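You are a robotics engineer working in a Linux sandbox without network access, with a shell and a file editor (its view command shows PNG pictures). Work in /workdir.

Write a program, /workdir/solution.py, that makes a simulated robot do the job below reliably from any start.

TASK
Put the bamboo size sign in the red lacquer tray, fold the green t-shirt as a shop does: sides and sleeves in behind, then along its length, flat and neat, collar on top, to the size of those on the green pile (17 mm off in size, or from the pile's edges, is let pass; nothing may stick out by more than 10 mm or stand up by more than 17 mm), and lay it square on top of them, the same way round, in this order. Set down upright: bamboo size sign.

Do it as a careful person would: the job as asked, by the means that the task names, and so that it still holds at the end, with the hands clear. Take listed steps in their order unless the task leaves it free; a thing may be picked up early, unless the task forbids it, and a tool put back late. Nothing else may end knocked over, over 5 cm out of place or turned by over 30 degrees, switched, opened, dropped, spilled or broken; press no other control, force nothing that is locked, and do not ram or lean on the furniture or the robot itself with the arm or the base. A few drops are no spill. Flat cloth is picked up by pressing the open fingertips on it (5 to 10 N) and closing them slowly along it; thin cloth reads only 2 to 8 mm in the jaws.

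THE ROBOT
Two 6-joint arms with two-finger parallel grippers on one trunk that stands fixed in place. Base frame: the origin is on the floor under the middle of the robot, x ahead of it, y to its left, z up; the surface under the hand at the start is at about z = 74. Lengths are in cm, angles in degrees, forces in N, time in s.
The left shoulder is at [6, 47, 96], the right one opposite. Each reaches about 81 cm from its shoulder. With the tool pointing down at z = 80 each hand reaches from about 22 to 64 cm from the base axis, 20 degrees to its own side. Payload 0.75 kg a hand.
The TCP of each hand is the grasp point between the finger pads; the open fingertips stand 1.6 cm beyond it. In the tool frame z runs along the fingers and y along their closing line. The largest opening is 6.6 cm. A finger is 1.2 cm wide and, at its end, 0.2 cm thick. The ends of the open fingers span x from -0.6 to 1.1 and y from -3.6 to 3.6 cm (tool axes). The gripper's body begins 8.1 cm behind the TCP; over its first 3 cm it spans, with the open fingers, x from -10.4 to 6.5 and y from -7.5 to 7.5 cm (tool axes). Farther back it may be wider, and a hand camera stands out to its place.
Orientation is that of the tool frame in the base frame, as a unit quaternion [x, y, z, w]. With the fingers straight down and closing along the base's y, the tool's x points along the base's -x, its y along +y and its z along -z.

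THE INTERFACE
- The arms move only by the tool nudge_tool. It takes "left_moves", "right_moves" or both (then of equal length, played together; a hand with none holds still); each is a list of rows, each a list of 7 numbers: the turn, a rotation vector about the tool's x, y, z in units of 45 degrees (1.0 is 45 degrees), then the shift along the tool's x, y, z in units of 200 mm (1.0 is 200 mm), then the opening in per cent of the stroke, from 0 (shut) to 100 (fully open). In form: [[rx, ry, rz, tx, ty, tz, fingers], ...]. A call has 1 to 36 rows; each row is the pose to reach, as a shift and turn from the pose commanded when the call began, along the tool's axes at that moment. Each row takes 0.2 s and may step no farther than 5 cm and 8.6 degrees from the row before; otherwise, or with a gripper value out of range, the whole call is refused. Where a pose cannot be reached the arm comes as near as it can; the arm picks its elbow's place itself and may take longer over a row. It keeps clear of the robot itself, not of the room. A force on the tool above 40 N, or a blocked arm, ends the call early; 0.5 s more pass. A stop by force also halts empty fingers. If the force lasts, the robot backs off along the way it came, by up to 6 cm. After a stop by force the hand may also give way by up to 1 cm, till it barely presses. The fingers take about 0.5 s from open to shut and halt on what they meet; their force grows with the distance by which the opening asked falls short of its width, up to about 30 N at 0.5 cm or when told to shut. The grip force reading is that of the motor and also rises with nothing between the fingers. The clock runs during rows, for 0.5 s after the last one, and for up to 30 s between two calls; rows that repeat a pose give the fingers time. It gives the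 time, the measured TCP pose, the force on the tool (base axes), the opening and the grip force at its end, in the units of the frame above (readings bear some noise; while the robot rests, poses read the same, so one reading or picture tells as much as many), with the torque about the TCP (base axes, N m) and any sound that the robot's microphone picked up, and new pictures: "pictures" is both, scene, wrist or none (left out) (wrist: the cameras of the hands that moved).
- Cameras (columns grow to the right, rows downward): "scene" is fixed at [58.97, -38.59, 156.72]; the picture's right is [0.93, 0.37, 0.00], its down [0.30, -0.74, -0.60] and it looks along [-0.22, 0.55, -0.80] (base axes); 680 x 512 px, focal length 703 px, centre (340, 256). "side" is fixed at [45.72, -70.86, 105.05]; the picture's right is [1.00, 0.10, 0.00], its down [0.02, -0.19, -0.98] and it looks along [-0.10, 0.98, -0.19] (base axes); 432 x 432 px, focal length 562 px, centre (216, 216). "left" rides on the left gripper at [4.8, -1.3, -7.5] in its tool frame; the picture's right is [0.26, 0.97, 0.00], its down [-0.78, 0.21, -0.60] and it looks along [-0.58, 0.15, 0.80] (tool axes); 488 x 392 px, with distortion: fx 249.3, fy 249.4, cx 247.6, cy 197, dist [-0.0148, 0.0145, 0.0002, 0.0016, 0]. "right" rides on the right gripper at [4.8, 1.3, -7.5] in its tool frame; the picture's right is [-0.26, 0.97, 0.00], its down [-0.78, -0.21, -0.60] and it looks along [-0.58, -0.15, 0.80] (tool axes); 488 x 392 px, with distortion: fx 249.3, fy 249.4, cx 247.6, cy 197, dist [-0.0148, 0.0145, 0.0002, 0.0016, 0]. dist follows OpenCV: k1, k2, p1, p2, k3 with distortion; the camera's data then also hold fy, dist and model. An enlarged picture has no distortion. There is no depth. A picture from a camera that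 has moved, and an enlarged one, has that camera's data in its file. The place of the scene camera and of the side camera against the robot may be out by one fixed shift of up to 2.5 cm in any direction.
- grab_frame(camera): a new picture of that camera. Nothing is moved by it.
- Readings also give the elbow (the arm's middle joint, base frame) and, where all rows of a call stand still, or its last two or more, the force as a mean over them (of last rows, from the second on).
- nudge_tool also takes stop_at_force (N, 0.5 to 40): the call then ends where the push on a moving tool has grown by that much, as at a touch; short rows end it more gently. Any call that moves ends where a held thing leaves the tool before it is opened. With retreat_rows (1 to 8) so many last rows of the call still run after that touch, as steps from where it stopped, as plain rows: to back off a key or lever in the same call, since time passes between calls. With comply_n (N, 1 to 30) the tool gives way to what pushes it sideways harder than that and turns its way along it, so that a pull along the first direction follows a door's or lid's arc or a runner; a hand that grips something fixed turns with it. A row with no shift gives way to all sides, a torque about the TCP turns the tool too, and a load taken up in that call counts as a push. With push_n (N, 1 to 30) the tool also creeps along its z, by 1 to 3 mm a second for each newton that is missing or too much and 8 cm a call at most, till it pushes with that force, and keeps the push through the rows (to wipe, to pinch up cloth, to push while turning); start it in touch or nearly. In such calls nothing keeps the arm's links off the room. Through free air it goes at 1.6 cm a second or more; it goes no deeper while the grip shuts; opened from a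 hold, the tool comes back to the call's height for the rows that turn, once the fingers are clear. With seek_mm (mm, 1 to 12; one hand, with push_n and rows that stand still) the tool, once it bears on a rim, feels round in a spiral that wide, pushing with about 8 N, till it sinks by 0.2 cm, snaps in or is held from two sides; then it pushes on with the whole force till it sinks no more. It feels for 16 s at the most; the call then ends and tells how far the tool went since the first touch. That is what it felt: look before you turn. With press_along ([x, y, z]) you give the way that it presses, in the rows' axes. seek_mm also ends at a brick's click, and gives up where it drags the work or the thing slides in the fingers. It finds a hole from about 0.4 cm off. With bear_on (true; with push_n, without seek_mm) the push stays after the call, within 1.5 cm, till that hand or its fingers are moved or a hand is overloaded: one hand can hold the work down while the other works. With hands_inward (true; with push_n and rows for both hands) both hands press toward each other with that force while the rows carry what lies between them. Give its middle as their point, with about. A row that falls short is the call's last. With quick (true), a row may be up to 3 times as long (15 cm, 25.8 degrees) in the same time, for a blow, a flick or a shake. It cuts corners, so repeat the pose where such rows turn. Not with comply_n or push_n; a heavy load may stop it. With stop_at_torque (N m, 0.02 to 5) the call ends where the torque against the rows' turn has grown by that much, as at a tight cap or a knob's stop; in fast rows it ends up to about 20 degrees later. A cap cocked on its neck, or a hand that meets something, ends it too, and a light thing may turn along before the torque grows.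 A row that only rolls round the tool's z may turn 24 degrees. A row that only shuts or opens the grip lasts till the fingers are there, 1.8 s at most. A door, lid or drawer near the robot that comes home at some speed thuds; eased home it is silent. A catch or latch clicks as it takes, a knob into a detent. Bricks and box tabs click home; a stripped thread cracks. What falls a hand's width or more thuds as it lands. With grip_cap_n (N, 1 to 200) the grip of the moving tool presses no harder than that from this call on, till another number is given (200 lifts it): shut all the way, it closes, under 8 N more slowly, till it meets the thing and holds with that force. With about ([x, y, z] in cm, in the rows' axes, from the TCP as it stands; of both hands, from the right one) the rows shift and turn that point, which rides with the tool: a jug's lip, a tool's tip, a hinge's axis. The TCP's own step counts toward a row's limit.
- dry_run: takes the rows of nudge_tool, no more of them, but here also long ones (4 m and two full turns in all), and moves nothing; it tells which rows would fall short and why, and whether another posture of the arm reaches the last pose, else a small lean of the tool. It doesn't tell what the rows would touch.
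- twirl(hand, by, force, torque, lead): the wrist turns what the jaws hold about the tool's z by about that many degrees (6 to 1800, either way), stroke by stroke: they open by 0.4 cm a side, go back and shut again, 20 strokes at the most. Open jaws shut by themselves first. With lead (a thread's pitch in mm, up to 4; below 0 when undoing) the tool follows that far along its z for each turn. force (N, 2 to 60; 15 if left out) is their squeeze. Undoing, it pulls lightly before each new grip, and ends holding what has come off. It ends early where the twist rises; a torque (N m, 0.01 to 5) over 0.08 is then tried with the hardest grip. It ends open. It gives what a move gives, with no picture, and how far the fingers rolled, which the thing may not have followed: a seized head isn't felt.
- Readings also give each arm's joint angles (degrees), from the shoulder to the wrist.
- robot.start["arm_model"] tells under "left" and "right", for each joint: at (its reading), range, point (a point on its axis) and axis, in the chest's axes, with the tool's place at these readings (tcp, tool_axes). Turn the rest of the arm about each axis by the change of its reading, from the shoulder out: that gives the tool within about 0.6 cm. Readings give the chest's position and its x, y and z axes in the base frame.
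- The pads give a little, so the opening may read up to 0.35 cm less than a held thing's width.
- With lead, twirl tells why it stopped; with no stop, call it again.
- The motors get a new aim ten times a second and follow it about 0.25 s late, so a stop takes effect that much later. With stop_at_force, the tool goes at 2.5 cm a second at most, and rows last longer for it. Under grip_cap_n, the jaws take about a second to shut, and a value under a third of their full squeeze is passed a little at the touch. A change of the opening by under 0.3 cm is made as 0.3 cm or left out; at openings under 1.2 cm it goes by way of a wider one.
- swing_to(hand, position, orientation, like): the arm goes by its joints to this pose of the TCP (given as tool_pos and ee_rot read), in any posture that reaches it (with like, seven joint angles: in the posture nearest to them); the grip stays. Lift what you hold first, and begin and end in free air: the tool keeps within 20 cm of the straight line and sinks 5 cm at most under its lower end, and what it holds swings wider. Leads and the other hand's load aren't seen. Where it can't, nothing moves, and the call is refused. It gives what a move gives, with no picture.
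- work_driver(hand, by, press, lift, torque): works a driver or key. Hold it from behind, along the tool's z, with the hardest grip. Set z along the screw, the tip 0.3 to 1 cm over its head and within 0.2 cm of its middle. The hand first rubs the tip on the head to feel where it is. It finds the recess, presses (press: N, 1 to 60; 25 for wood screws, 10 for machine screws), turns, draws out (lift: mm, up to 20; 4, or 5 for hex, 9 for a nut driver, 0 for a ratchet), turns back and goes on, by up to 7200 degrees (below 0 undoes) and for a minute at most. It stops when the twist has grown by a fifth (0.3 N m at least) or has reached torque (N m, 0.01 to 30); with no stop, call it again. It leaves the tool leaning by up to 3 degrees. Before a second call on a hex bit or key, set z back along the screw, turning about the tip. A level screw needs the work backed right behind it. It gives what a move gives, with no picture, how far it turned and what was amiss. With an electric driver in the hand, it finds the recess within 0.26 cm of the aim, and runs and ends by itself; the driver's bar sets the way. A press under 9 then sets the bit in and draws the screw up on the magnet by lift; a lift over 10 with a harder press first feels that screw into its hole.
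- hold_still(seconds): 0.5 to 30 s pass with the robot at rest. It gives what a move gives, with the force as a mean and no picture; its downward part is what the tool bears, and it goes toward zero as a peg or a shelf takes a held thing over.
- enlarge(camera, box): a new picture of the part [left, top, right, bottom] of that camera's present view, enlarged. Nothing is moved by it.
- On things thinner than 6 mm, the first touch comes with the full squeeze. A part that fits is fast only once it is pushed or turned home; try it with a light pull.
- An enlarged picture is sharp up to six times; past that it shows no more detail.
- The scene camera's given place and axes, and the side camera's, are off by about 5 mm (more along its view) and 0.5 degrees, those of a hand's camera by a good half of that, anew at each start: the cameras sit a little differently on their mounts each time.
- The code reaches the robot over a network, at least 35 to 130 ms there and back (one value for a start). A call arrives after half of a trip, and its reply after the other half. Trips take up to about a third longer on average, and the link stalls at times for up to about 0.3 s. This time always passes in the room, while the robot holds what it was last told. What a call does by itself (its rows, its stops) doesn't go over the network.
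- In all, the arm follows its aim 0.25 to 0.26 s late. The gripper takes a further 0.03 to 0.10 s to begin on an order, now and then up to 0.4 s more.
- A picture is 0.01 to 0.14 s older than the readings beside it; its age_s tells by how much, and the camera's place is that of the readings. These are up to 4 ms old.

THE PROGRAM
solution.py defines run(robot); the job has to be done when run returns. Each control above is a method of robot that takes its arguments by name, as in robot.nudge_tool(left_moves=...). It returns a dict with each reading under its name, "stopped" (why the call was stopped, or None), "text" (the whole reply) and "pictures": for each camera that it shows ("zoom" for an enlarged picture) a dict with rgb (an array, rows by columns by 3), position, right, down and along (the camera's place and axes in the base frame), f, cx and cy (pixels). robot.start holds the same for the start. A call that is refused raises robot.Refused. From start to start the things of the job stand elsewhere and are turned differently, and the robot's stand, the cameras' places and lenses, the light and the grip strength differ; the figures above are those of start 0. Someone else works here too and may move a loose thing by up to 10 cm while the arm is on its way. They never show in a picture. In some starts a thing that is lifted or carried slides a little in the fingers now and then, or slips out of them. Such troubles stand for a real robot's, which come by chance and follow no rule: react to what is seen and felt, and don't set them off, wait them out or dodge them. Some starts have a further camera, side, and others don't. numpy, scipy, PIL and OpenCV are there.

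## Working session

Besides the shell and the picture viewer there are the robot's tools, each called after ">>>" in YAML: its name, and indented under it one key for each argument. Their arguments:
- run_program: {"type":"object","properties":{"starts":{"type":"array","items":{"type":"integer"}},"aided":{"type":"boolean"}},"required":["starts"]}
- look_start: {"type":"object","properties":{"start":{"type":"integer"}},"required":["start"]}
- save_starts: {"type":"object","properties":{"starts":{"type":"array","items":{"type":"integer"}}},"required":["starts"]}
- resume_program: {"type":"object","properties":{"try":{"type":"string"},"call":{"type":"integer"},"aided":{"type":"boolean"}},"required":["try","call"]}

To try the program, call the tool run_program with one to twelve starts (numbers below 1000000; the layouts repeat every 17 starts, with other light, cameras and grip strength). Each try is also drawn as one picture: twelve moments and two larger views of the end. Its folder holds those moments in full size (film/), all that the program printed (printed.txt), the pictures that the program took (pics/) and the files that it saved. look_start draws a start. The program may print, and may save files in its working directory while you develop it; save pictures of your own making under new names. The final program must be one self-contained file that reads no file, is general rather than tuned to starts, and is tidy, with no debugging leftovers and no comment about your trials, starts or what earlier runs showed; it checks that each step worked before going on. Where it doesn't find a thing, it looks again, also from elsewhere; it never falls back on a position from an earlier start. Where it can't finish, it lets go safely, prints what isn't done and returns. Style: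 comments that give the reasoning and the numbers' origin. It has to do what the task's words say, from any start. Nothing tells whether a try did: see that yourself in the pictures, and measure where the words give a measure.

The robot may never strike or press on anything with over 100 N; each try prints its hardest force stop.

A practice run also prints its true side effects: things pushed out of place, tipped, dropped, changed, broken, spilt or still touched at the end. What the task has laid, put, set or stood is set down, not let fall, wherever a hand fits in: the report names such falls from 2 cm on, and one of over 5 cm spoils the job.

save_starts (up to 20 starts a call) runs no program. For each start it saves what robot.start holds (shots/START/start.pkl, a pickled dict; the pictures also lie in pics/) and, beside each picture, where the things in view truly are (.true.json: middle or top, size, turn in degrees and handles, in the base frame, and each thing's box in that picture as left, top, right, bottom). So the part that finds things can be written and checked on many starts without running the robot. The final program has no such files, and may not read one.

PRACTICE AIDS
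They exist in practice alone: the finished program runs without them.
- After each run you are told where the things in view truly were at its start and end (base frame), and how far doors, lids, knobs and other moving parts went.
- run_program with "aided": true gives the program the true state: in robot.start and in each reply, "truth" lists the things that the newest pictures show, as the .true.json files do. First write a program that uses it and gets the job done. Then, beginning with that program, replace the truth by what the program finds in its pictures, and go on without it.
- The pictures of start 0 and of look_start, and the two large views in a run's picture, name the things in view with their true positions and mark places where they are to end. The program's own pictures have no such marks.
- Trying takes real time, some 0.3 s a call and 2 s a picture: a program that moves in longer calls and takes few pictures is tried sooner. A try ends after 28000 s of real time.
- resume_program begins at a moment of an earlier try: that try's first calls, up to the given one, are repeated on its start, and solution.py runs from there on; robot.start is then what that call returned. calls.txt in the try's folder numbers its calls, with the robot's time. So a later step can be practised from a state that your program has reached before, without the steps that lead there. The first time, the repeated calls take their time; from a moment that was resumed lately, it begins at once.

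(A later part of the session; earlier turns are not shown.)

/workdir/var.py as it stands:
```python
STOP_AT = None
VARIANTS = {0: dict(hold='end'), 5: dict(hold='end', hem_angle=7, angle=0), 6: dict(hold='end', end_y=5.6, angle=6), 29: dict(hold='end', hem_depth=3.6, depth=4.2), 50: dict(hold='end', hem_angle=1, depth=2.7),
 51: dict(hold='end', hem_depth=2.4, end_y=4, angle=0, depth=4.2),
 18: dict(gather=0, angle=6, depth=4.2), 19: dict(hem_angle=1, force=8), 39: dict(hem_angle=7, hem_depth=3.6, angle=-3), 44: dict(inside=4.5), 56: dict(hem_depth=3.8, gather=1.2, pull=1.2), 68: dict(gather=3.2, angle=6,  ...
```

```bash
cd /workdir && ls && wc -l p*.py dev.py var.py mock.py && cat p0_head.py p2_arm.py
```

```text
build.sh
c1.py
c2.py
c3.py
dev.py
e5.py
e6.py
e7.py
ed.py
kin.py
lib0.py
lib1.py
lib2.py
mock.py
old
p0_head.py
p1_vis.py
p2_arm.py
p3_job.py
pics
rl.py
runs
sheet.py
shots
solution.py
start0
sv.py
t10.py
t11.py
t12.py
t3.py
t5.py
t6.py
t7.py
t8.py
t9.py
tops.py
v
var.py
vis.py
who.py
   65 p0_head.py
  328 p1_vis.py
  113 p2_arm.py
  477 p3_job.py
   43 dev.py
    4 var.py
   83 mock.py
 1113 total
"""Move the size sign to the tray, fold the t-shirt and lay it on the pile.

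Plan: the sign goes to the tray. The shirt is slid a quarter turn, so that each
hand has one end of it. Lifted along the first fold line and laid down the other
way, it lies on its face with one side folded in. The second side is folded over,
the strip is slid another quarter turn, and its collar half is folded onto the hem
half. The left hand then draws the packet onto the pile.

Lengths are in cm and angles in degrees, in the base frame. A hand's pose is that of
the point between its fingertips.
"""
import cv2
import numpy as np
from scipy.spatial import cKDTree
from scipy.spatial.transform import Rotation

HANDS = ("left", "right")
TABLE = 74.0
UP = np.array([0.0, 0.0, 1.0])


class Failed(Exception):
    """A step can't be finished; the text says why."""


class Missed(Failed):
    """A step went wrong in a way that allows another try."""


# ---------------------------------------------------------------- geometry

def vec(*values):
    return np.array(values, float)


def at(point, z):
    return vec(point[0], point[1], z)


def heading(angle):
    return vec(np.cos(np.radians(angle)), np.sin(np.radians(angle)), 0)


def bearing(v):
    return np.degrees(np.arctan2(v[1], v[0]))


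def wrap(angle, period=360):
    return (angle + period / 2) % period - period / 2


def about(axis, angle):
    return Rotation.from_rotvec(axis / np.linalg.norm(axis) * np.radians(angle)).as_matrix()


def lean(angle, toward):
    """The turn that makes hanging fingers point `angle` toward the bearing `toward`."""
    return about(np.cross(heading(toward), UP), angle)


def down(yaw):
    """Fingers straight down, closing across the bearing `yaw`; the camera looks along it."""
    return about(UP, yaw) @ np.diag([-1.0, 1.0, -1.0])


# ---------------------------------------------------------------- moving

FINGERTIP = 1.6   # beyond the TCP
STROKE = 6.6      # the largest opening
SHOULDER = {"left": vec(6, 47, 96), "right": vec(6, -47, 96)}


def spare_reach(hand, tip, turn):
    """How much farther the wrist could go. From the arm model: links of 30.6 and 30 cm, 21.6 cm
    from wrist to fingertips, and an upper arm that can't sink under 4.6 cm above the shoulder."""
    wrist = tip - 21.6 * turn[:, 2] - SHOULDER[hand]
    if wrist[2] > 9:
        return 60.3 - np.linalg.norm(wrist)
    return 30.25 + np.sqrt(max(30 ** 2 - (wrist[2] - 4.6) ** 2, 0)) - np.hypot(*wrist[:2])


def within_reach(hand, tip, turn):
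    """The pose, with the fingers leant away from the shoulder as far as it takes to get there."""
    away = bearing(tip - SHOULDER[hand])
    turns = [lean(angle, away) @ turn for angle in range(0, 61, 2)]
    return tip, max(turns, key=lambda t: min(spare_reach(hand, tip, t), 1.5))


class Arms:
    """Moves both arms through poses of the base frame, keeping track of what was commanded."""

    def __init__(self, robot):
        self.robot, self.readings = robot, robot.start
        self.aim = {hand: self.pose(hand) for hand in HANDS}
        self.opening = {hand: self.width(hand) for hand in HANDS}

    def pose(self, hand):
        turn = Rotation.from_quat(self.readings[hand + "_ee_rot"]).as_matrix()
        return vec(*self.readings[hand + "_tool_pos"]) + FINGERTIP * turn[:, 2], turn

    def tip(self, hand):
        return self.pose(hand)[0]

    def width(self, hand):
        return self.readings[hand + "_width"]

    def lag(self, hand):
        """How far the soft arm rests from its aim."""
        return self.aim[hand][0] - self.tip(hand)

    def move(self, ways, speed=14, rows=1, hold=0, **options):
        """Go through each hand's list of (tip, turn, opening); what is left out or None stays.

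        Each leg takes at least `rows` rows, and the last pose is kept for `hold` more.
        Returns whether the end was reached."""
        most_turn = 22 if options.get("quick") else 8  # degrees a row, under the limits 25.8 and 8.6
        paths = {hand: [(*self.aim[hand], self.opening[hand])] for hand in ways}
        for leg in zip(*ways.values()):
            ends = {hand: [old if new is None else new for old, new in zip(paths[hand][-1], (*goal, None, None))]
                    for hand, goal in zip(ways, leg)}
            twists = {hand: Rotation.from_matrix(paths[hand][-1][1].T @ ends[hand][1]).as_rotvec() for hand in ways}
            count = int(np.ceil(max(rows, *(np.linalg.norm(ends[h][0] - paths[h][-1][0]) / (0.2 * speed) for h in ways),
                                    *(np.degrees(np.linalg.norm(twists[h])) / most_turn for h in ways))))
            for hand, (end, _, final) in ends.items():
                tip, turn, opening = paths[hand][-1]
                for t in np.arange(1, count + 1) / count:
                    # The fingers shut by degrees but open at once: small steps open are slow.
                    paths[hand].append((tip + t * (end - tip), turn @ cv2.Rodrigues(t * twists[hand])[0],
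                                        max(final, opening + t * (final - opening))))
        paths = {hand: path[1:] + path[-1:] * hold for hand, path in paths.items()}
        length = len(next(iter(paths.values())))
        return all(self.send({hand: path[k:k + 36] for hand, path in paths.items()}, options)
                   for k in range(0, length, 36))

    def send(self, paths, options):
        moves = {}
        for hand, path in paths.items():
            start, axes = self.aim[hand]
            moves[hand + "_moves"] = [
                [*(Rotation.from_matrix(axes.T @ turn).as_rotvec(degrees=True) / 45).tolist(),
                 *(axes.T @ (tip - start - FINGERTIP * (turn[:, 2] - axes[:, 2])) / 20).tolist(),
                 float(np.clip(100 * opening / STROKE, 0, 100))] for tip, turn, opening in path]
        reply = self.robot.nudge_tool(**moves, **options)
        self.readings = {**self.readings, **reply}
        arrived = not reply["stopped"] and "out of reach" not in reply["text"]
        for hand, path in paths.items():
            tip, turn, self.opening[hand] = path[-1]
            if not arrived:
                tip, turn = self.pose(hand)
            elif "push_n" in options:
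                # Pressing has moved the aim; the arm gives about 1.1 mm a newton.
                tip = tip + turn[:, 2] * (self.tip(hand)[2] - 0.11 * options["push_n"] - tip[2]) / turn[2, 2]
            self.aim[hand] = tip, turn
        return arrived

    def travel(self, ways, **options):
        """Go fast through free air. The wrists roll by way of straight ahead, where they have no stop."""
        def halfway(start, end):
            yaws = [bearing(-turn[:, 0]) for turn in (start[1], end[1])]
            turned = about(UP, (yaws[1] - yaws[0]) / 2)
            return (start[0] + end[0]) / 2, Rotation.from_matrix([turned @ start[1], turned.T @ end[1]]).mean().as_matrix(), *end[2:]

        return self.move({hand: [halfway(self.aim[hand], way[0]), *way] for hand, way in ways.items()},
                         speed=45, quick=True, **options)

    def shift(self, steps, opening=None, **options):
        return self.move({hand: [(*within_reach(hand, self.aim[hand][0] + step, self.aim[hand][1]), opening)]
                          for hand, step in steps.items()}, **options)

    def settle(self, hand, tip, turn):
        """Go to a pose by the joints, which also makes the commanded pose known again."""
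        reply = self.robot.swing_to(hand=hand, position=(tip - FINGERTIP * turn[:, 2]).tolist(),
                                    orientation=Rotation.from_matrix(turn).as_quat().tolist(),
                                    like=self.robot.start[hand + "_joint angles"])
        self.readings = {**self.readings, **reply}
        self.aim[hand] = tip, turn
```

```bash
cd /workdir && cat p3_job.py var.py dev.py
```

```text
# ---------------------------------------------------------------- the job

# From these poses the two hand cameras together see the pile, the tray and all the work.
LOOKOUT = {"left": (vec(31, 39, 116), down(-90)), "right": (vec(40, -37, 114), down(78))}
HAND_ERROR = (0.6, 2.5)    # cm and degrees by which a hand is truly off its reading
SCENE_ERROR = (1.3, 0.5)   # the same for the scene camera
KNOWN_ERROR = (0.05, 0.1)  # what is left once a camera has been fitted at that very pose

LAYER = 0.4                # thickness of the cloth
NECK, COLLAR = 43.8, 45.3  # from the hem to the back of the neck, and to the collar's tips
STRIP_WIDTH = FOLDED_WIDTH - 0.4
HEM_WIDTH = STRIP_WIDTH - 0.6  # the lower half is a little narrower, so that it stays hidden
SIDES = {"left": 1, "right": -1}
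P = dict(skew=20, arc=0.6, hem_lean=45, hem_more=1.3, sleeve_more=-1.0, sleeve_z=1.8, hem_z=1.3, drop=3.2, wipe_up=0.8, tilt=20,
         hold='side', gather=2.2, held=3.0, hem_depth=3.0, hem_angle=4, gap=1.5, roll=170, flat=21, spread=0.3, end_y=4.6, end_tilt=33, end_lean=22,
         angle=3, depth=3.4, force=5, inside=3.0, pull=0.5, bulge=1.8, end_z=2.0, end_flat=45, end_roll=172, touch=0.5)


class Job:
    def __init__(self, robot):
        self.robot, self.arms = robot, Arms(robot)
        self.grey, self.errors, self.views = {}, {}, []
        self.shirt, self.tray, self.sign = flat_shirt(), tray_shape(), sign_shape(PILE_TOP)
        self.pile = [folded_shirt(PILE_TOP), folded_shirt(PILE_TOP - 2.1)]
        self.middle, self.tries = None, 0

    # ------------------------------------------------------------ looking

    def view(self, camera, fitted=False):
        picture = self.robot.grab_frame(camera=camera)["pictures"][camera]
        grey = self.grey.setdefault(camera, table_colour(picture))
        pivot = self.arms.tip(camera) if camera in HANDS else vec(*picture["position"])
        if fitted and camera in self.errors:
            return View(picture, grey, pivot, KNOWN_ERROR, self.errors[camera])
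        return View(picture, grey, pivot, HAND_ERROR if camera in HANDS else SCENE_ERROR)

    def look(self, cameras=HANDS):
        arms = self.arms
        arms.travel({hand: [(*LOOKOUT[hand], STROKE)] for hand in HANDS}, hold=2)
        for hand in HANDS:
            if np.linalg.norm(arms.tip(hand) - LOOKOUT[hand][0]) > 1.8:  # more than sag and friction
                arms.settle(hand, *LOOKOUT[hand])
        self.views = [self.view(camera, fitted=True) for camera in cameras]

    def survey(self):
        """Find everything, and fit the cameras to it: the known outlines show how each is off."""
        cameras = (*HANDS, "scene")
        self.look(cameras)
        note('match', search(self.views, self.shirt, range(-40, 41, 5), step=1),
             search(self.views[::2], self.pile[0], range(-30, 31, 6)),
             search(self.views[::2], self.tray, range(-180, 0, 10)))
        self.pile[1].pose = self.pile[0].pose + (1, -0.7, -2)
        note('seen', adjust(self.views, [self.shirt, self.tray, *self.pile]))
        for camera, view in zip(cameras, self.views):
            view.expected, view.spread = view.error.copy(), np.repeat(KNOWN_ERROR, 3)
            self.errors[camera] = view.expected
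        note('errors', *self.errors.values())
        note('poses', self.shirt.pose, self.tray.pose, *(p.pose for p in self.pile))
        # The pile stands in the front half of a table that is 55 cm deep.
        self.middle = self.pile[0].pose[0] + 11.2

    def hand_error(self, hand, shapes):
        """Where the fingertips truly are against the shapes, less where they are read."""
        view = self.view(hand)
        seen = adjust([view], [], shapes, scales=(1.2, 0.6, 0.3, 0.2))
        note('hand error', hand, view.error, seen)
        return view.error[:3]

    # ------------------------------------------------------------ the sign

    def plan_placing(self):
        """The lean of the grip on the sign, and the sign's place and yaw in the tray.

        The hand leans in the sign's own plane, which keeps the pads flat on it, brings a far
        tray within reach and keeps the hand's body from standing out behind the tray."""
        tray = self.tray
        yaw = wrap(tray.yaw + 90, 180) - 90
        behind = (tray.points @ tray.axes().T)[:, 0].max() + tray.pose[0]
        choices = []
        for angle in (20, 30, 40):
            for twist in (0, 10, -10, 20, -20):
                for nearer in (0, 0.6, 1.2):
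                    place = tray.point(z=TABLE + 3) - nearer * heading(yaw + 90)
                    turn = lean(angle, yaw + twist) @ down(yaw + twist)
                    body = (place - 9.7 * turn[:, 2])[0] + 7.5 * abs(turn[0, 1])
                    trouble = max(1.5 - spare_reach("left", place, turn), 0) + max(body - behind, 0)
                    choices.append((10 * trouble + nearer + abs(twist) / 12 + angle / 30, angle, yaw + twist, place))
        return min(choices, key=lambda choice: choice[0])[1:]

    def move_sign(self):
        arms, sign = self.arms, self.sign
        note('sign match', search(self.views[::2], sign, range(-180, 0, 10)), adjust(self.views, [sign]), sign.pose)
        angle, _, _ = self.plan_placing()
        yaw = wrap(sign.yaw + 90, 180) - 90
        grip = sign.point(z=PILE_TOP + 2.2) + 0.5 * heading(yaw)
        turn = lean(angle, yaw) @ down(yaw)
        arms.travel({"left": [(grip + 8 * UP - 4 * heading(yaw), turn, STROKE)]}, hold=2)
        view = self.view("left")
        note('sign near', adjust([view], [sign], self.pile, drift=(0.5, 0.5, 3)), sign.pose, view.error)
        self.offset = -view.error[:3]
        grip = sign.point(z=PILE_TOP + 2.2) + 0.5 * heading(yaw) - view.error[:3] + arms.lag("left")
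        arms.move({"left": [(grip + 5 * UP,), (grip,)]})
        self.view('left')
        arms.move({"left": [(None, None, 0)]})
        held = arms.tip("left")[2] - PILE_TOP
        arms.shift({"left": 3 * UP})
        note('sign width', arms.width('left'), held)
        if not 2.4 < arms.width("left") < 3.4:
            raise Failed("the sign is not in the hand")
        _, yaw, place = self.plan_placing()
        turn = lean(angle, yaw) @ down(yaw)
        arms.move({"left": [(at(place, arms.aim["left"][0][2] - 0.5) + 0.5 * heading(yaw), turn)]}, hold=1)
        views = [self.view("left"), self.view("right", fitted=True), self.view("scene", fitted=True)]
        note('tray', adjust(views, [self.tray], scales=(1.2, 0.6, 0.3, 0.2), drift=(0.3, 0.3, 2)), self.tray.pose, views[0].error)
        _, yaw, place = self.plan_placing()
        turn = lean(angle, yaw) @ down(yaw)
        place = at(place - views[0].error[:3], TABLE + TRAY_FLOOR + held) + 0.5 * heading(yaw)
        arms.move({"left": [(place + 4 * UP, turn), (place + 1.3 * UP,)]}, speed=8)
        arms.shift({"left": -1.3 * UP}, rows=4, hold=2, push_n=2)
        arms.move({"left": [(None, None, 5.5)]})
        arms.shift({"left": 9 * UP})
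        self.look((*HANDS, "scene"))
        placed = sign_shape(TABLE + TRAY_FLOOR)
        note('placed', search(self.views, placed, range(-180, 0, 10)), adjust(self.views, [placed]), placed.pose)

    # ------------------------------------------------------------ handling cloth

    def hover(self, grips, opening, shapes=None, height=2.5):
        """Bring the hands over their grips (tip, turn). Returns for each what has to be added to
        a true place to get its reading."""
        arms = self.arms
        arms.travel({hand: [(tip + (height + 7) * UP, turn, opening)] for hand, (tip, turn) in grips.items()})
        arms.move({hand: [(tip + height * UP,)] for hand, (tip, _) in grips.items()}, hold=1)
        return {hand: -at(self.hand_error(hand, shapes), 0) if shapes else np.zeros(3) for hand in grips}

    def press(self, tips, force):
        """From a hover, go over the places `tips` (as read) and press down."""
        arms = self.arms
        # The last 1.2 cm are crept along the fingers, which may lean.
        steps = {hand: at(tip - arms.tip(hand), -1.8) + 1.2 * at(arms.aim[hand][1][:, 2], 0) / arms.aim[hand][1][2, 2]
                 for hand, tip in tips.items()}
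        arms.shift(steps, rows=2, hold=3 + force, push_n=force)

    def shut(self, ways, force, rows):
        arms = self.arms
        if not arms.move(ways, rows=rows, push_n=force):
            arms.move({hand: [(None, None, 0)] for hand in ways})

    def check_grip(self, hands, least):
        """Empty jaws read 0, one layer about 0.2 cm and two 0.33 cm. With too little, let go again."""
        arms = self.arms
        if any(arms.width(hand) > 0.42 for hand in hands):  # the jaws may still be on their way
            arms.move({hand: [(None,)] for hand in hands})
        if any(arms.width(hand) < least for hand in hands):
            arms.shift({hand: 1.5 * UP for hand in hands})
            arms.move({hand: [(None, None, 5)] for hand in hands})
            arms.shift({hand: 7 * UP for hand in hands})
            raise Missed("the cloth is not in the jaws")

    def pinch(self, grips, shapes):
        """Pinch up a ridge of flat cloth."""
        offsets = self.hover(grips, 3.6 + 0.4 * self.tries, shapes)
        self.press({hand: grips[hand][0] + offsets[hand] for hand in grips}, 7)
        self.shut({hand: [(self.arms.aim[hand][0] - 0.1 * UP, None, 0)] for hand in grips}, 7, rows=5)
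        return offsets

    def clamp(self, edges, shapes, depth, angle, thickness=LAYER, force=4):
        """Take edges (point, outward bearing, hand's turn) flat between the pads.

        One fingertip presses on the cloth `depth` inside the edge and stays there. The other,
        lower by the hand's lean of `angle`, slides in along the table and turns the edge up.
        Unlike a pinched ridge, this leaves no doubled cloth behind."""
        arms = self.arms
        opening = min(depth + 2.2, STROKE)

        def pose(hand, share):
            point, out, turn = edges[hand]
            half = opening * (1 - share) / 2
            tip = point + (half * np.cos(np.radians(angle)) - depth) * heading(out)
            return within_reach(hand, at(tip, TABLE + half * np.sin(np.radians(angle))), lean(angle, out + 180) @ turn)

        grips = {hand: pose(hand, 0) for hand in edges}
        offsets = self.hover(grips, opening, shapes, height=2.3 + thickness / 2)
        self.press({hand: grips[hand][0] + offsets[hand] for hand in edges}, force)
        snap(*edges)
        # The arm trails its aim by half a centimetre.
        self.shut({hand: [(arms.aim[hand][0] + pose(hand, s)[0] - grips[hand][0] - 0.5 * heading(edges[hand][1]), None, opening * (1 - s))
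                          for s in np.arange(1, 7) / 6] for hand in edges}, force, rows=1)
        snap(*edges)
        return offsets

    def clamp_sides(self, edges, *how):
        """Clamp both sides of the folded shirt. Upright, the hands have no room side by side,
        so each leans outward as soon as it has its edge."""
        offsets = {}
        for hand, angle in (("right", 42), ("left", 18)):
            _, out, turn = edges[hand]
            offsets |= self.clamp({hand: edges[hand]}, *how)
            self.arms.move({hand: [(self.arms.tip(hand) + 0.4 * heading(out) + 0.8 * UP, lean(angle, out + 180) @ turn)]})
        return offsets

    def carry(self, ways, speed=12, **options):
        """Carry cloth through (tip, turn) poses."""
        self.arms.move({hand: [within_reach(hand, *pose) for pose in way] for hand, way in ways.items()}, speed, **options)

    def slide(self, touches, yaws, centre, stages, thickness):
        """Turn and shift the cloth on the table with the shut fingertips pressed on it.

        `stages` lists the turn so far and where `centre` then is."""
        arms = self.arms
        self.hover({hand: within_reach(hand, touches[hand] + thickness * UP, down(yaws[hand])) for hand in HANDS}, 0, height=2)
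        self.press(touches, 3)
        between = (touches["left"] + touches["right"]) / 2
        ways = {}
        for hand, touch in touches.items():
            # The hands aim 0.8 cm farther apart each, or their lag would push up a wrinkle.
            arm = touch - centre + 0.8 * heading(bearing(touch - between))
            ways[hand] = [(at(place + about(UP, angle) @ arm, arms.aim[hand][0][2]), down(yaws[hand] + angle))
                          for angle, place in stages]
        self.carry(ways, speed=14, rows=2, push_n=3)
        arms.shift({hand: 6 * UP for hand in HANDS}, speed=20)

    def let_go(self, wipes, opening=2.4):
        """Open, and leave along the cloth, so that the trailing finger lays the held bit flat."""
        arms = self.arms
        arms.move({hand: [(None, None, opening)] for hand in wipes})
        snap('side')
        self.carry({hand: [(arms.aim[hand][0] + step, arms.aim[hand][1]) for step in (wipe, 1.2 * wipe + 7 * UP)]
                    for hand, wipe in wipes.items()})

    def shirt_part(self, wanted):
        """Fit one part of the flat outline alone: a wrinkle elsewhere then doesn't matter."""
        part = self.shirt.part(wanted)
        lay_along(part, cloth_outline(self.views, self.pile, TABLE + 0.25, TABLE + 0.25))
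        seen = adjust(self.views, [part], self.pile, scales=(1.2, 0.6, 0.3, 0.2), drift=(2, 2, 5))[0]
        note('part', part.pose, seen)
        return part

    # ------------------------------------------------------------ folding

    def turn_shirt(self):
        """Slide the flat shirt round till its collar points left."""
        shirt = self.shirt
        note('shirt', search(self.views, shirt, range(-40, 41, 5), step=1), adjust(self.views, [shirt], self.pile), shirt.pose)
        centre = shirt.point(22.5)
        along = next((a for a in range(36, 16, -1) if np.linalg.norm((shirt.point(a, 16) - SHOULDER["left"])[:2]) < 71.5), 16)
        # The shirt first moves right, so that its sleeve passes the pile.
        aside = min(centre[1], -11.5)
        stages = [((90 - shirt.yaw) * s, vec(np.interp(s, (0, 0.25, 0.6, 1), (centre[0], self.middle, self.middle - 1, self.middle)),
                                             np.interp(s, (0, 0.13, 0.5, 1), (centre[1], aside, aside, -8)), TABLE))
                  for s in np.arange(1, 13) / 12]
        self.slide({"left": shirt.point(along, 16), "right": shirt.point(8, -10)}, {"left": -70, "right": 20}, centre, stages, LAYER)
        self.look()
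        note('shirt', search(self.views, shirt, range(60, 121, 5), step=1), adjust(self.views, [shirt], self.pile), shirt.pose)

    def fold_first_side(self):
        """Lift the shirt by the near fold line and lay it on its face, away from the robot."""
        top = self.shirt_part(lambda along, across: (along > 29) & (across > -8))
        hem = self.shirt_part(lambda along, across: (along < 9) & (across > -17))
        # The folded edge comes to lie 1.25 and 0.6 cm inside the pinches: the bend takes this much.
        points = {"left": top.point(39, STRIP_WIDTH / 2 + 1.25), "right": hem.point(3.5, HEM_WIDTH / 2 + 0.6)}
< truncated lines 262-280 >
...m corner, to the pile's width."""
        arms = self.arms
        sleeve = self.shirt_part(lambda along, across: across > 17)
        body = self.shirt_part(lambda along, across: (along < 23) & (across > 0))
        outline = cloth_outline(self.views, self.pile, TABLE + 0.3, TABLE + 0.4)
        far = side_of(cloth_outline(self.views, self.pile, TABLE + 0.6, TABLE + 1.1), body, -90, 1, 41)
        note('far', far)
        fold = [body.point(along, across) for along, across in zip((1, 41), vec(HEM_WIDTH, STRIP_WIDTH) - far)]
        axis = bearing(fold[1] - fold[0])
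        over = heading(axis - 90)
        depth, skew = 2.4, P['skew']
        edges = {"left": (sleeve.point(32.3, 25.15), sleeve.yaw + 90 + skew, down(sleeve.yaw - 180 + skew)),
                 "right": (body.point(2.2, 16.55), body.yaw + 90, down(body.yaw))}
        offsets = self.clamp(edges, [outline, *self.pile], depth, 8)
        self.check_grip(HANDS, 0.1)
        ways, wipes = {}, {}
        for hand, (point, out, turn) in edges.items():
            start = point - depth * heading(out)
            radius = (fold[0] - start) @ over
            twist = -2 * wrap(out - axis - 90)
            wipes[hand] = 3.5 * heading(out + 180 + twist) + 0.3 * UP
            final, height, more = (35, P['sleeve_z'], P['sleeve_more']) if hand == "left" else (P['hem_lean'], P['hem_z'], P['hem_more'])
            ways[hand] = [(start + offsets[hand] + over * (radius + more / 2) * (1 - np.cos(np.pi * s))
                           + UP * (P['arc'] * radius * np.sin(np.pi * s) + 0.8 + (height - 0.8) * s),
                           about(UP, twist * s) @ lean(8 - (8 + final) * s, out + 180) @ turn) for s in np.arange(1, 9) / 8]
        self.carry(ways, speed=14)
        note('ends', *(arms.tip(h) - ways[h][-1][0] for h in HANDS))
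        self.let_go(wipes)
        self.shirt.pose = vec(*(fold[0] + over * STRIP_WIDTH / 2 - heading(axis))[:2], axis)
        self.look()
        snap('side')

    def measure_strip(self):
        """Set the shirt's frame on the folded strip; returns its outline and its width at both ends."""
        strip = Shape.polygon("green", [(a + COLLAR / 2 - 0.7, b) for a, b in rectangle(NECK, STRIP_WIDTH)], [TABLE + 0.6])
        match = search(self.views, strip, self.shirt.yaw + np.arange(-15, 16, 5), step=1)
        outline = cloth_outline(self.views, self.pile, TABLE + 0.4, TABLE + 1.0)
        for _ in range(2):
            left, right = side_of(outline, strip, 90, 1, 41), side_of(outline, strip, -90, 1, 41)
            ends = [strip.point(along, across) for along, across in zip((1, 41), (left - right) / 2)]
            yaw = bearing(ends[1] - ends[0])
            hem = side_of(outline, strip, 180, -7, 7).mean()
            strip.pose = vec(*(ends[0] - (1 + hem) * heading(yaw))[:2], strip.yaw + wrap(yaw - strip.yaw))
        self.shirt.pose = strip.pose
        note('strip', match, strip.pose, left + right)
        return outline, left + right

    def turn_strip(self):
        """Slide the strip round till it lies between the arms, its collar toward the robot."""
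        self.measure_strip()
        strip = self.shirt
        centre = strip.point(22.5)
        less = 0 if P['hold'] == 'side' else 6.5
        stages = [((180 - strip.yaw) * s, vec(np.interp(s, (0, 0.5, 0.8, 1), (centre[0], 44, 43, 38 if P['hold'] == 'side' else 31.0)),
                                              np.interp(s, (0, 0.4, 1), (centre[1], centre[1], -0.7)), TABLE))
                  for s in np.arange(1, 13) / 12]
        self.slide({"left": strip.point(33.5 - less, 2), "right": strip.point(9.5 - less, -3)}, {"left": -90, "right": 10}, centre, stages, 3 * LAYER)
        strip.pose[2] = 180
        self.look()

    def fold_in_half(self):
        """Take both hem corners from the side and turn the hem half over onto the sleeves."""
        outline, _ = self.measure_strip()
        strip = self.shirt
        held, depth = P['held'], P['hem_depth']
        ahead = wrap(strip.yaw - 180)
        forward, leftward = heading(ahead), heading(ahead + 90)
        if P['hold'] == 'side':
            edges = {hand: (strip.point(held, -side * side_of(outline, strip, -90 * side, held - 1, held + 12)[0]),
                            ahead + 90 * side, lean(P['tilt'], ahead) @ down(ahead)) for hand, side in SIDES.items()}
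            offsets = self.clamp_sides(edges, [outline, *self.pile], depth, P['hem_angle'], 2 * LAYER)
        else:
            held = depth
            hem = side_of(outline, strip, 180, -7, 7)
            edges = {hand: (strip.point(-np.interp(-side * P['end_y'], (-7, 7), hem), -side * P['end_y']), ahead,
                            lean(P['end_tilt'], ahead - 90 * side) @ down(ahead + 90 * side)) for hand, side in SIDES.items()}
            offsets = self.clamp(edges, [outline, *self.pile], depth, P['hem_angle'], 2 * LAYER)
        self.check_grip(HANDS, 0.15)
        # Places are counted from where the neck is to lie.
        start = strip.point(held)[0] - 32
        end, last = P['gap'] + held, P['roll']
        path = ((start - 1, 5, 10, 0), (start - 1.5, 13, 40, 0), (23.5, 29.8 - held, 78, 0), (22, 22, 90, 0), (0.6 * 21.5 + 0.4 * end, 17.5, 115, 0.3),
                (0.25 * 21.5 + 0.75 * end, 12, 140, 0.8), (end + 1.3, 6.5, last - 8, 1), (end, P['drop'], last, 0))

        def pose(hand, place, z, roll, gather):
            point, out, turn = edges[hand]
            if P['hold'] == 'side':
                turn = about(leftward, -roll) @ lean(np.interp(roll, (0, 90, 180), (25, 90, 180 - P['flat'])), out + 180) @ turn
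                turn = lean(-15 * np.sin(np.radians(roll)), out + 180) @ turn
            else:
                gather = 0
                turn = lean(np.interp(roll, (0, 70, 100, last), (0, 16, 16, P['end_lean'])), ahead) @ turn
            return (point - depth * heading(out) + SIDES[hand] * (P['spread'] - gather * P['gather']) * leftward
                    + offsets[hand] + (place - start) * forward + z * UP, turn)

        self.carry({hand: [pose(hand, *p) for p in path[:4]] for hand in HANDS})
        snap('side', 'scene')
        self.carry({hand: [pose(hand, *p) for p in path[4:7]] for hand in HANDS})
        snap('left', 'scene')
        self.carry({hand: [pose(hand, *p) for p in path[7:]] for hand in HANDS}, speed=6)
        if P['hold'] == 'side':
            self.let_go({hand: 3.6 * side * leftward + P['wipe_up'] * UP for hand, side in SIDES.items()})
            # The wrists are near the end of their roll, and have to go back the way they came.
            self.arms.move({hand: [(vec(x, side * y, TABLE + z), down(-side * yaw)) for x, y, z, yaw in ((38, 14, 19, 100), (38, 22, 28, 45))]
                            for hand, side in SIDES.items()}, speed=45, quick=True)
        else:
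            self.let_go({hand: -3 * forward + P['wipe_up'] * UP for hand in HANDS})
            self.arms.move({hand: [(vec(36, side * 20, TABLE + 24), lean(25, -120 * side) @ down(side * 30))] for hand, side in SIDES.items()}, speed=45, quick=True)
        self.shirt.pose = vec(*strip.point(held + start - 11)[:2], strip.yaw)
        note('packet aim', self.shirt.pose)
        self.look()
        snap('side', 'scene')

    def measure_packet(self):
        """Set the shirt's frame on the middle of the packet; returns its outline and size."""
        packet = self.shirt
        outline = cloth_outline(self.views, self.pile, TABLE + 0.6, TABLE + 2.0)
        for _ in range(2):
            left, right = side_of(outline, packet, 90, -8, 7), side_of(outline, packet, -90, -8, 7)
            crease, neck = side_of(outline, packet, 180, -7, 7), side_of(outline, packet, 0, -2.5, 2.5).mean()
            slant = np.degrees((np.diff(left - right)[0] / 15 + np.diff(crease)[0] / 14) / 3)
            packet.pose = vec(*packet.point((neck - crease.mean()) / 2, (left - right).mean() / 2)[:2], packet.yaw + slant)
        size = vec(neck + crease.mean(), (left + right).mean())
        note('packet', packet.pose, size, left, right, crease)
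        return outline, size

    def lay_on_pile(self):
        """Lift the packet by both sides of its open end, and lay it over onto the pile: crease first, face up."""
        arms, pile, packet = self.arms, self.pile[0], self.shirt
        outline, (length, _) = self.measure_packet()
        hang, depth = NECK - 2.5 - length - P['inside'], P['depth']
        ahead = wrap(packet.yaw - 180)
        held = hang - length / 2
        half = {hand: side_of(outline, packet, -90 * side, held - 10, held + 1)[1] for hand, side in SIDES.items()}
        edges = {hand: (packet.point(held, -side * half[hand]), ahead + 90 * side, down(ahead)) for hand, side in SIDES.items()}
        offsets = self.clamp_sides(edges, [outline, *self.pile], depth, P['angle'], 6 * LAYER, P['force'])
        self.check_grip(HANDS, 0.15)

        def pose(hand, middle, yaw, roll, angle):
            side = SIDES[hand]
            tip = middle + offsets[hand] + side * (half[hand] - depth + P['pull']) * heading(yaw + 90)
            inward = yaw - 90 * side
            if hand == "right" and roll > 90:
                # To reach the pile, the hand is nearly in line with the arm; quite straight, the wrist would spin.
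                inward, angle = bearing(tip - SHOULDER[hand]) + 11, max(angle, 70)
            return tip, lean(angle, inward) @ down(inward + side * (90 + roll))

        def ways(path):
            return {hand: [pose(hand, *stage) for stage in path] for hand in HANDS}

        high = PILE_TOP + hang + 3.5
        arms.move(ways([(packet.point(held - back, 0, TABLE + z), ahead, roll, angle) for back, z, roll, angle in
                        ((0.5, 4, 10, 42), (3, 11, 45, 75), (8, hang, 75, 82), (8, high - TABLE, 90, 82))]), speed=10)
        snap('side', 'scene', 'left', 'right')
        offsets["left"] = at(self.offset, 0)
        crease = -(length + COLLAR - NECK) / 2
        yaw = pile.yaw
        lay = [(pile.point(crease + P['touch'] * (1 - s) + hang * s + P['bulge'] * np.sin(np.pi * s), 0,
                           PILE_TOP + hang * (1 - s) + P['end_z'] * s + P['bulge'] * np.sin(np.pi * s)),
                yaw, 90 + (P['end_roll'] - 90) * s, np.interp(s, (0, 0.7, 1), (82, 72, P['end_flat'])))
               for s in np.arange(0, 17) / 16]
        first = lay[0][0]
        first[0] = max(first[0], 21)
        arms.move(ways([(at(first + vec(4, -14, 0), high), yaw, 90, 82), (at(first, high), yaw, 90, 82)]), speed=10, hold=2)
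        snap('side', 'scene', 'left', 'right')
        way = ways(lay)
        both = next((k for k, p in enumerate(way["right"]) if spare_reach("right", *p) < 0.3), len(lay))
        note('both', both, way['right'][both - 1][0])
        arms.move({hand: way[hand][:both] for hand in HANDS}, speed=8)
        note('lag', *(arms.lag(h) for h in HANDS))
        snap('side', 'scene')
        arms.move({"right": [(None, None, 3)]})
        arms.move({"right": [(arms.aim["right"][0] - 5 * heading(yaw + 90),)]}, speed=8)
        snap('side', 'right')
        if both < len(lay):
            arms.move({"left": way["left"][both:]}, speed=8)
        snap('scene', 'right')
        self.let_go({"left": 5 * heading(yaw + 90) + 0.8 * UP}, opening=3)
        arms.move({"left": [(pile.point(5, 10, TABLE + 22), down(100))], "right": [(vec(30, 5, TABLE + 22), lean(35, 80) @ down(-70))]}, speed=30, quick=True)
        self.look((*HANDS, "scene"))
        snap('side')

    def attempt(self, step):
        for self.tries in range(4):
            try:
                return step()
            except Missed as miss:
                note(str(miss))
                self.look()
        raise Failed("the cloth can't be gripped")


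def run(robot):
    job = Job(robot)
    for step in (job.survey, job.move_sign, job.turn_shirt, job.fold_first_side, job.fold_second_side,
                 job.turn_strip, job.fold_in_half, job.lay_on_pile):
        stage(job, step.__name__)
        job.attempt(step)
STOP_AT = None
VARIANTS = {0: dict(hold='end'), 5: dict(hold='end', hem_angle=7, angle=0), 6: dict(hold='end', end_y=5.6, angle=6), 29: dict(hold='end', hem_depth=3.6, depth=4.2), 50: dict(hold='end', hem_angle=1, depth=2.7),
 51: dict(hold='end', hem_depth=2.4, end_y=4, angle=0, depth=4.2),
 18: dict(gather=0, angle=6, depth=4.2), 19: dict(hem_angle=1, force=8), 39: dict(hem_angle=7, hem_depth=3.6, angle=-3), 44: dict(inside=4.5), 56: dict(hem_depth=3.8, gather=1.2, pull=1.2), 68: dict(gather=3.2, angle=6, depth=2.7)}


# ================= development wrapper (not part of the final program)
import os, pickle, time, traceback
_f = open('log.txt', 'w') if 'runs' in os.getcwd() else None
def _log(*a): print(*a, file=_f, flush=True)
def note(*a): _log('  #', *[np.round(np.array(x, float), 2).tolist() if not isinstance(x, str) else x for x in a])
def startno(): return int(os.getcwd().split('start')[-1].split('_')[0])
class _Proxy:
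    def __init__(s, r): s.r = r; s.start = r.start; s.Refused = r.Refused; s.L = [('start', {}, r.start)]; s.job = None
    def __getattr__(s, name):
        def call(**kw):
            rep = getattr(s.r, name)(**kw)
            who = [f.name for f in traceback.extract_stack()[:-1] if f.name not in ('send', '<genexpr>', 'move', '<dictcomp>', '<listcomp>', 'run', '<module>', '_run_code', '_run_module_as_main')][-3:]
            s.L.append(('.'.join(who), kw, rep))
            if name != 'grab_frame':
                o = f"[{len(s.L)-1}] {'.'.join(who)} t={rep.get('time')}" + (f" STOP={rep['stopped']}" if rep.get('stopped') else '')
                for h in HANDS:
                    if h + '_moves' in kw or kw.get('hand') == h:
                        R = Rotation.from_quat(rep[h + '_ee_rot']).as_matrix()
                        o += f" | {h[0]} {(rep[h+'_tool_pos']+1.6*R[:,2]).round(1).tolist()} F={np.round(rep[h+'_force']).astype(int).tolist()} w={rep[h+'_width']} g={rep[h+'_gripper_force']:.0f}"
                x = [l for l in rep['text'].split('\n') if l and not l.startswith(('left_', 'right_', 'chest', 'time', 'left joints', 'right joints', 'picture'))]
                _log(o + (f'\n   TEXT {x}' if x else ''))
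            return rep
        return call
_px = None
def snap(*cams):
    for c in cams:
        if c in _px.start['pictures']: _px.grab_frame(camera=c)
def stage(job, name):
    _px.job = job
    _log(f'== {name} (after call {len(_px.L)-1}) cpu={time.process_time():.1f}')
    _px.S.append((name, len(_px.L) - 1, dict(grey=dict(job.grey), errors=dict(job.errors), middle=job.middle, poses=[s.pose.copy() for s in (job.shirt, job.tray, job.sign, *job.pile)])))
    if name == STOP_AT: raise Failed('stop here')
_run = run
def run(robot):
    global _px
    _px = _Proxy(robot); _px.S = []
    P.update(VARIANTS.get(startno(), {})); _log(P)
    try: _run(_px)
    except Exception: _log(traceback.format_exc())
    finally:
        if _f: pickle.dump((_px.L, _px.S), open('log.pkl', 'wb'))
```

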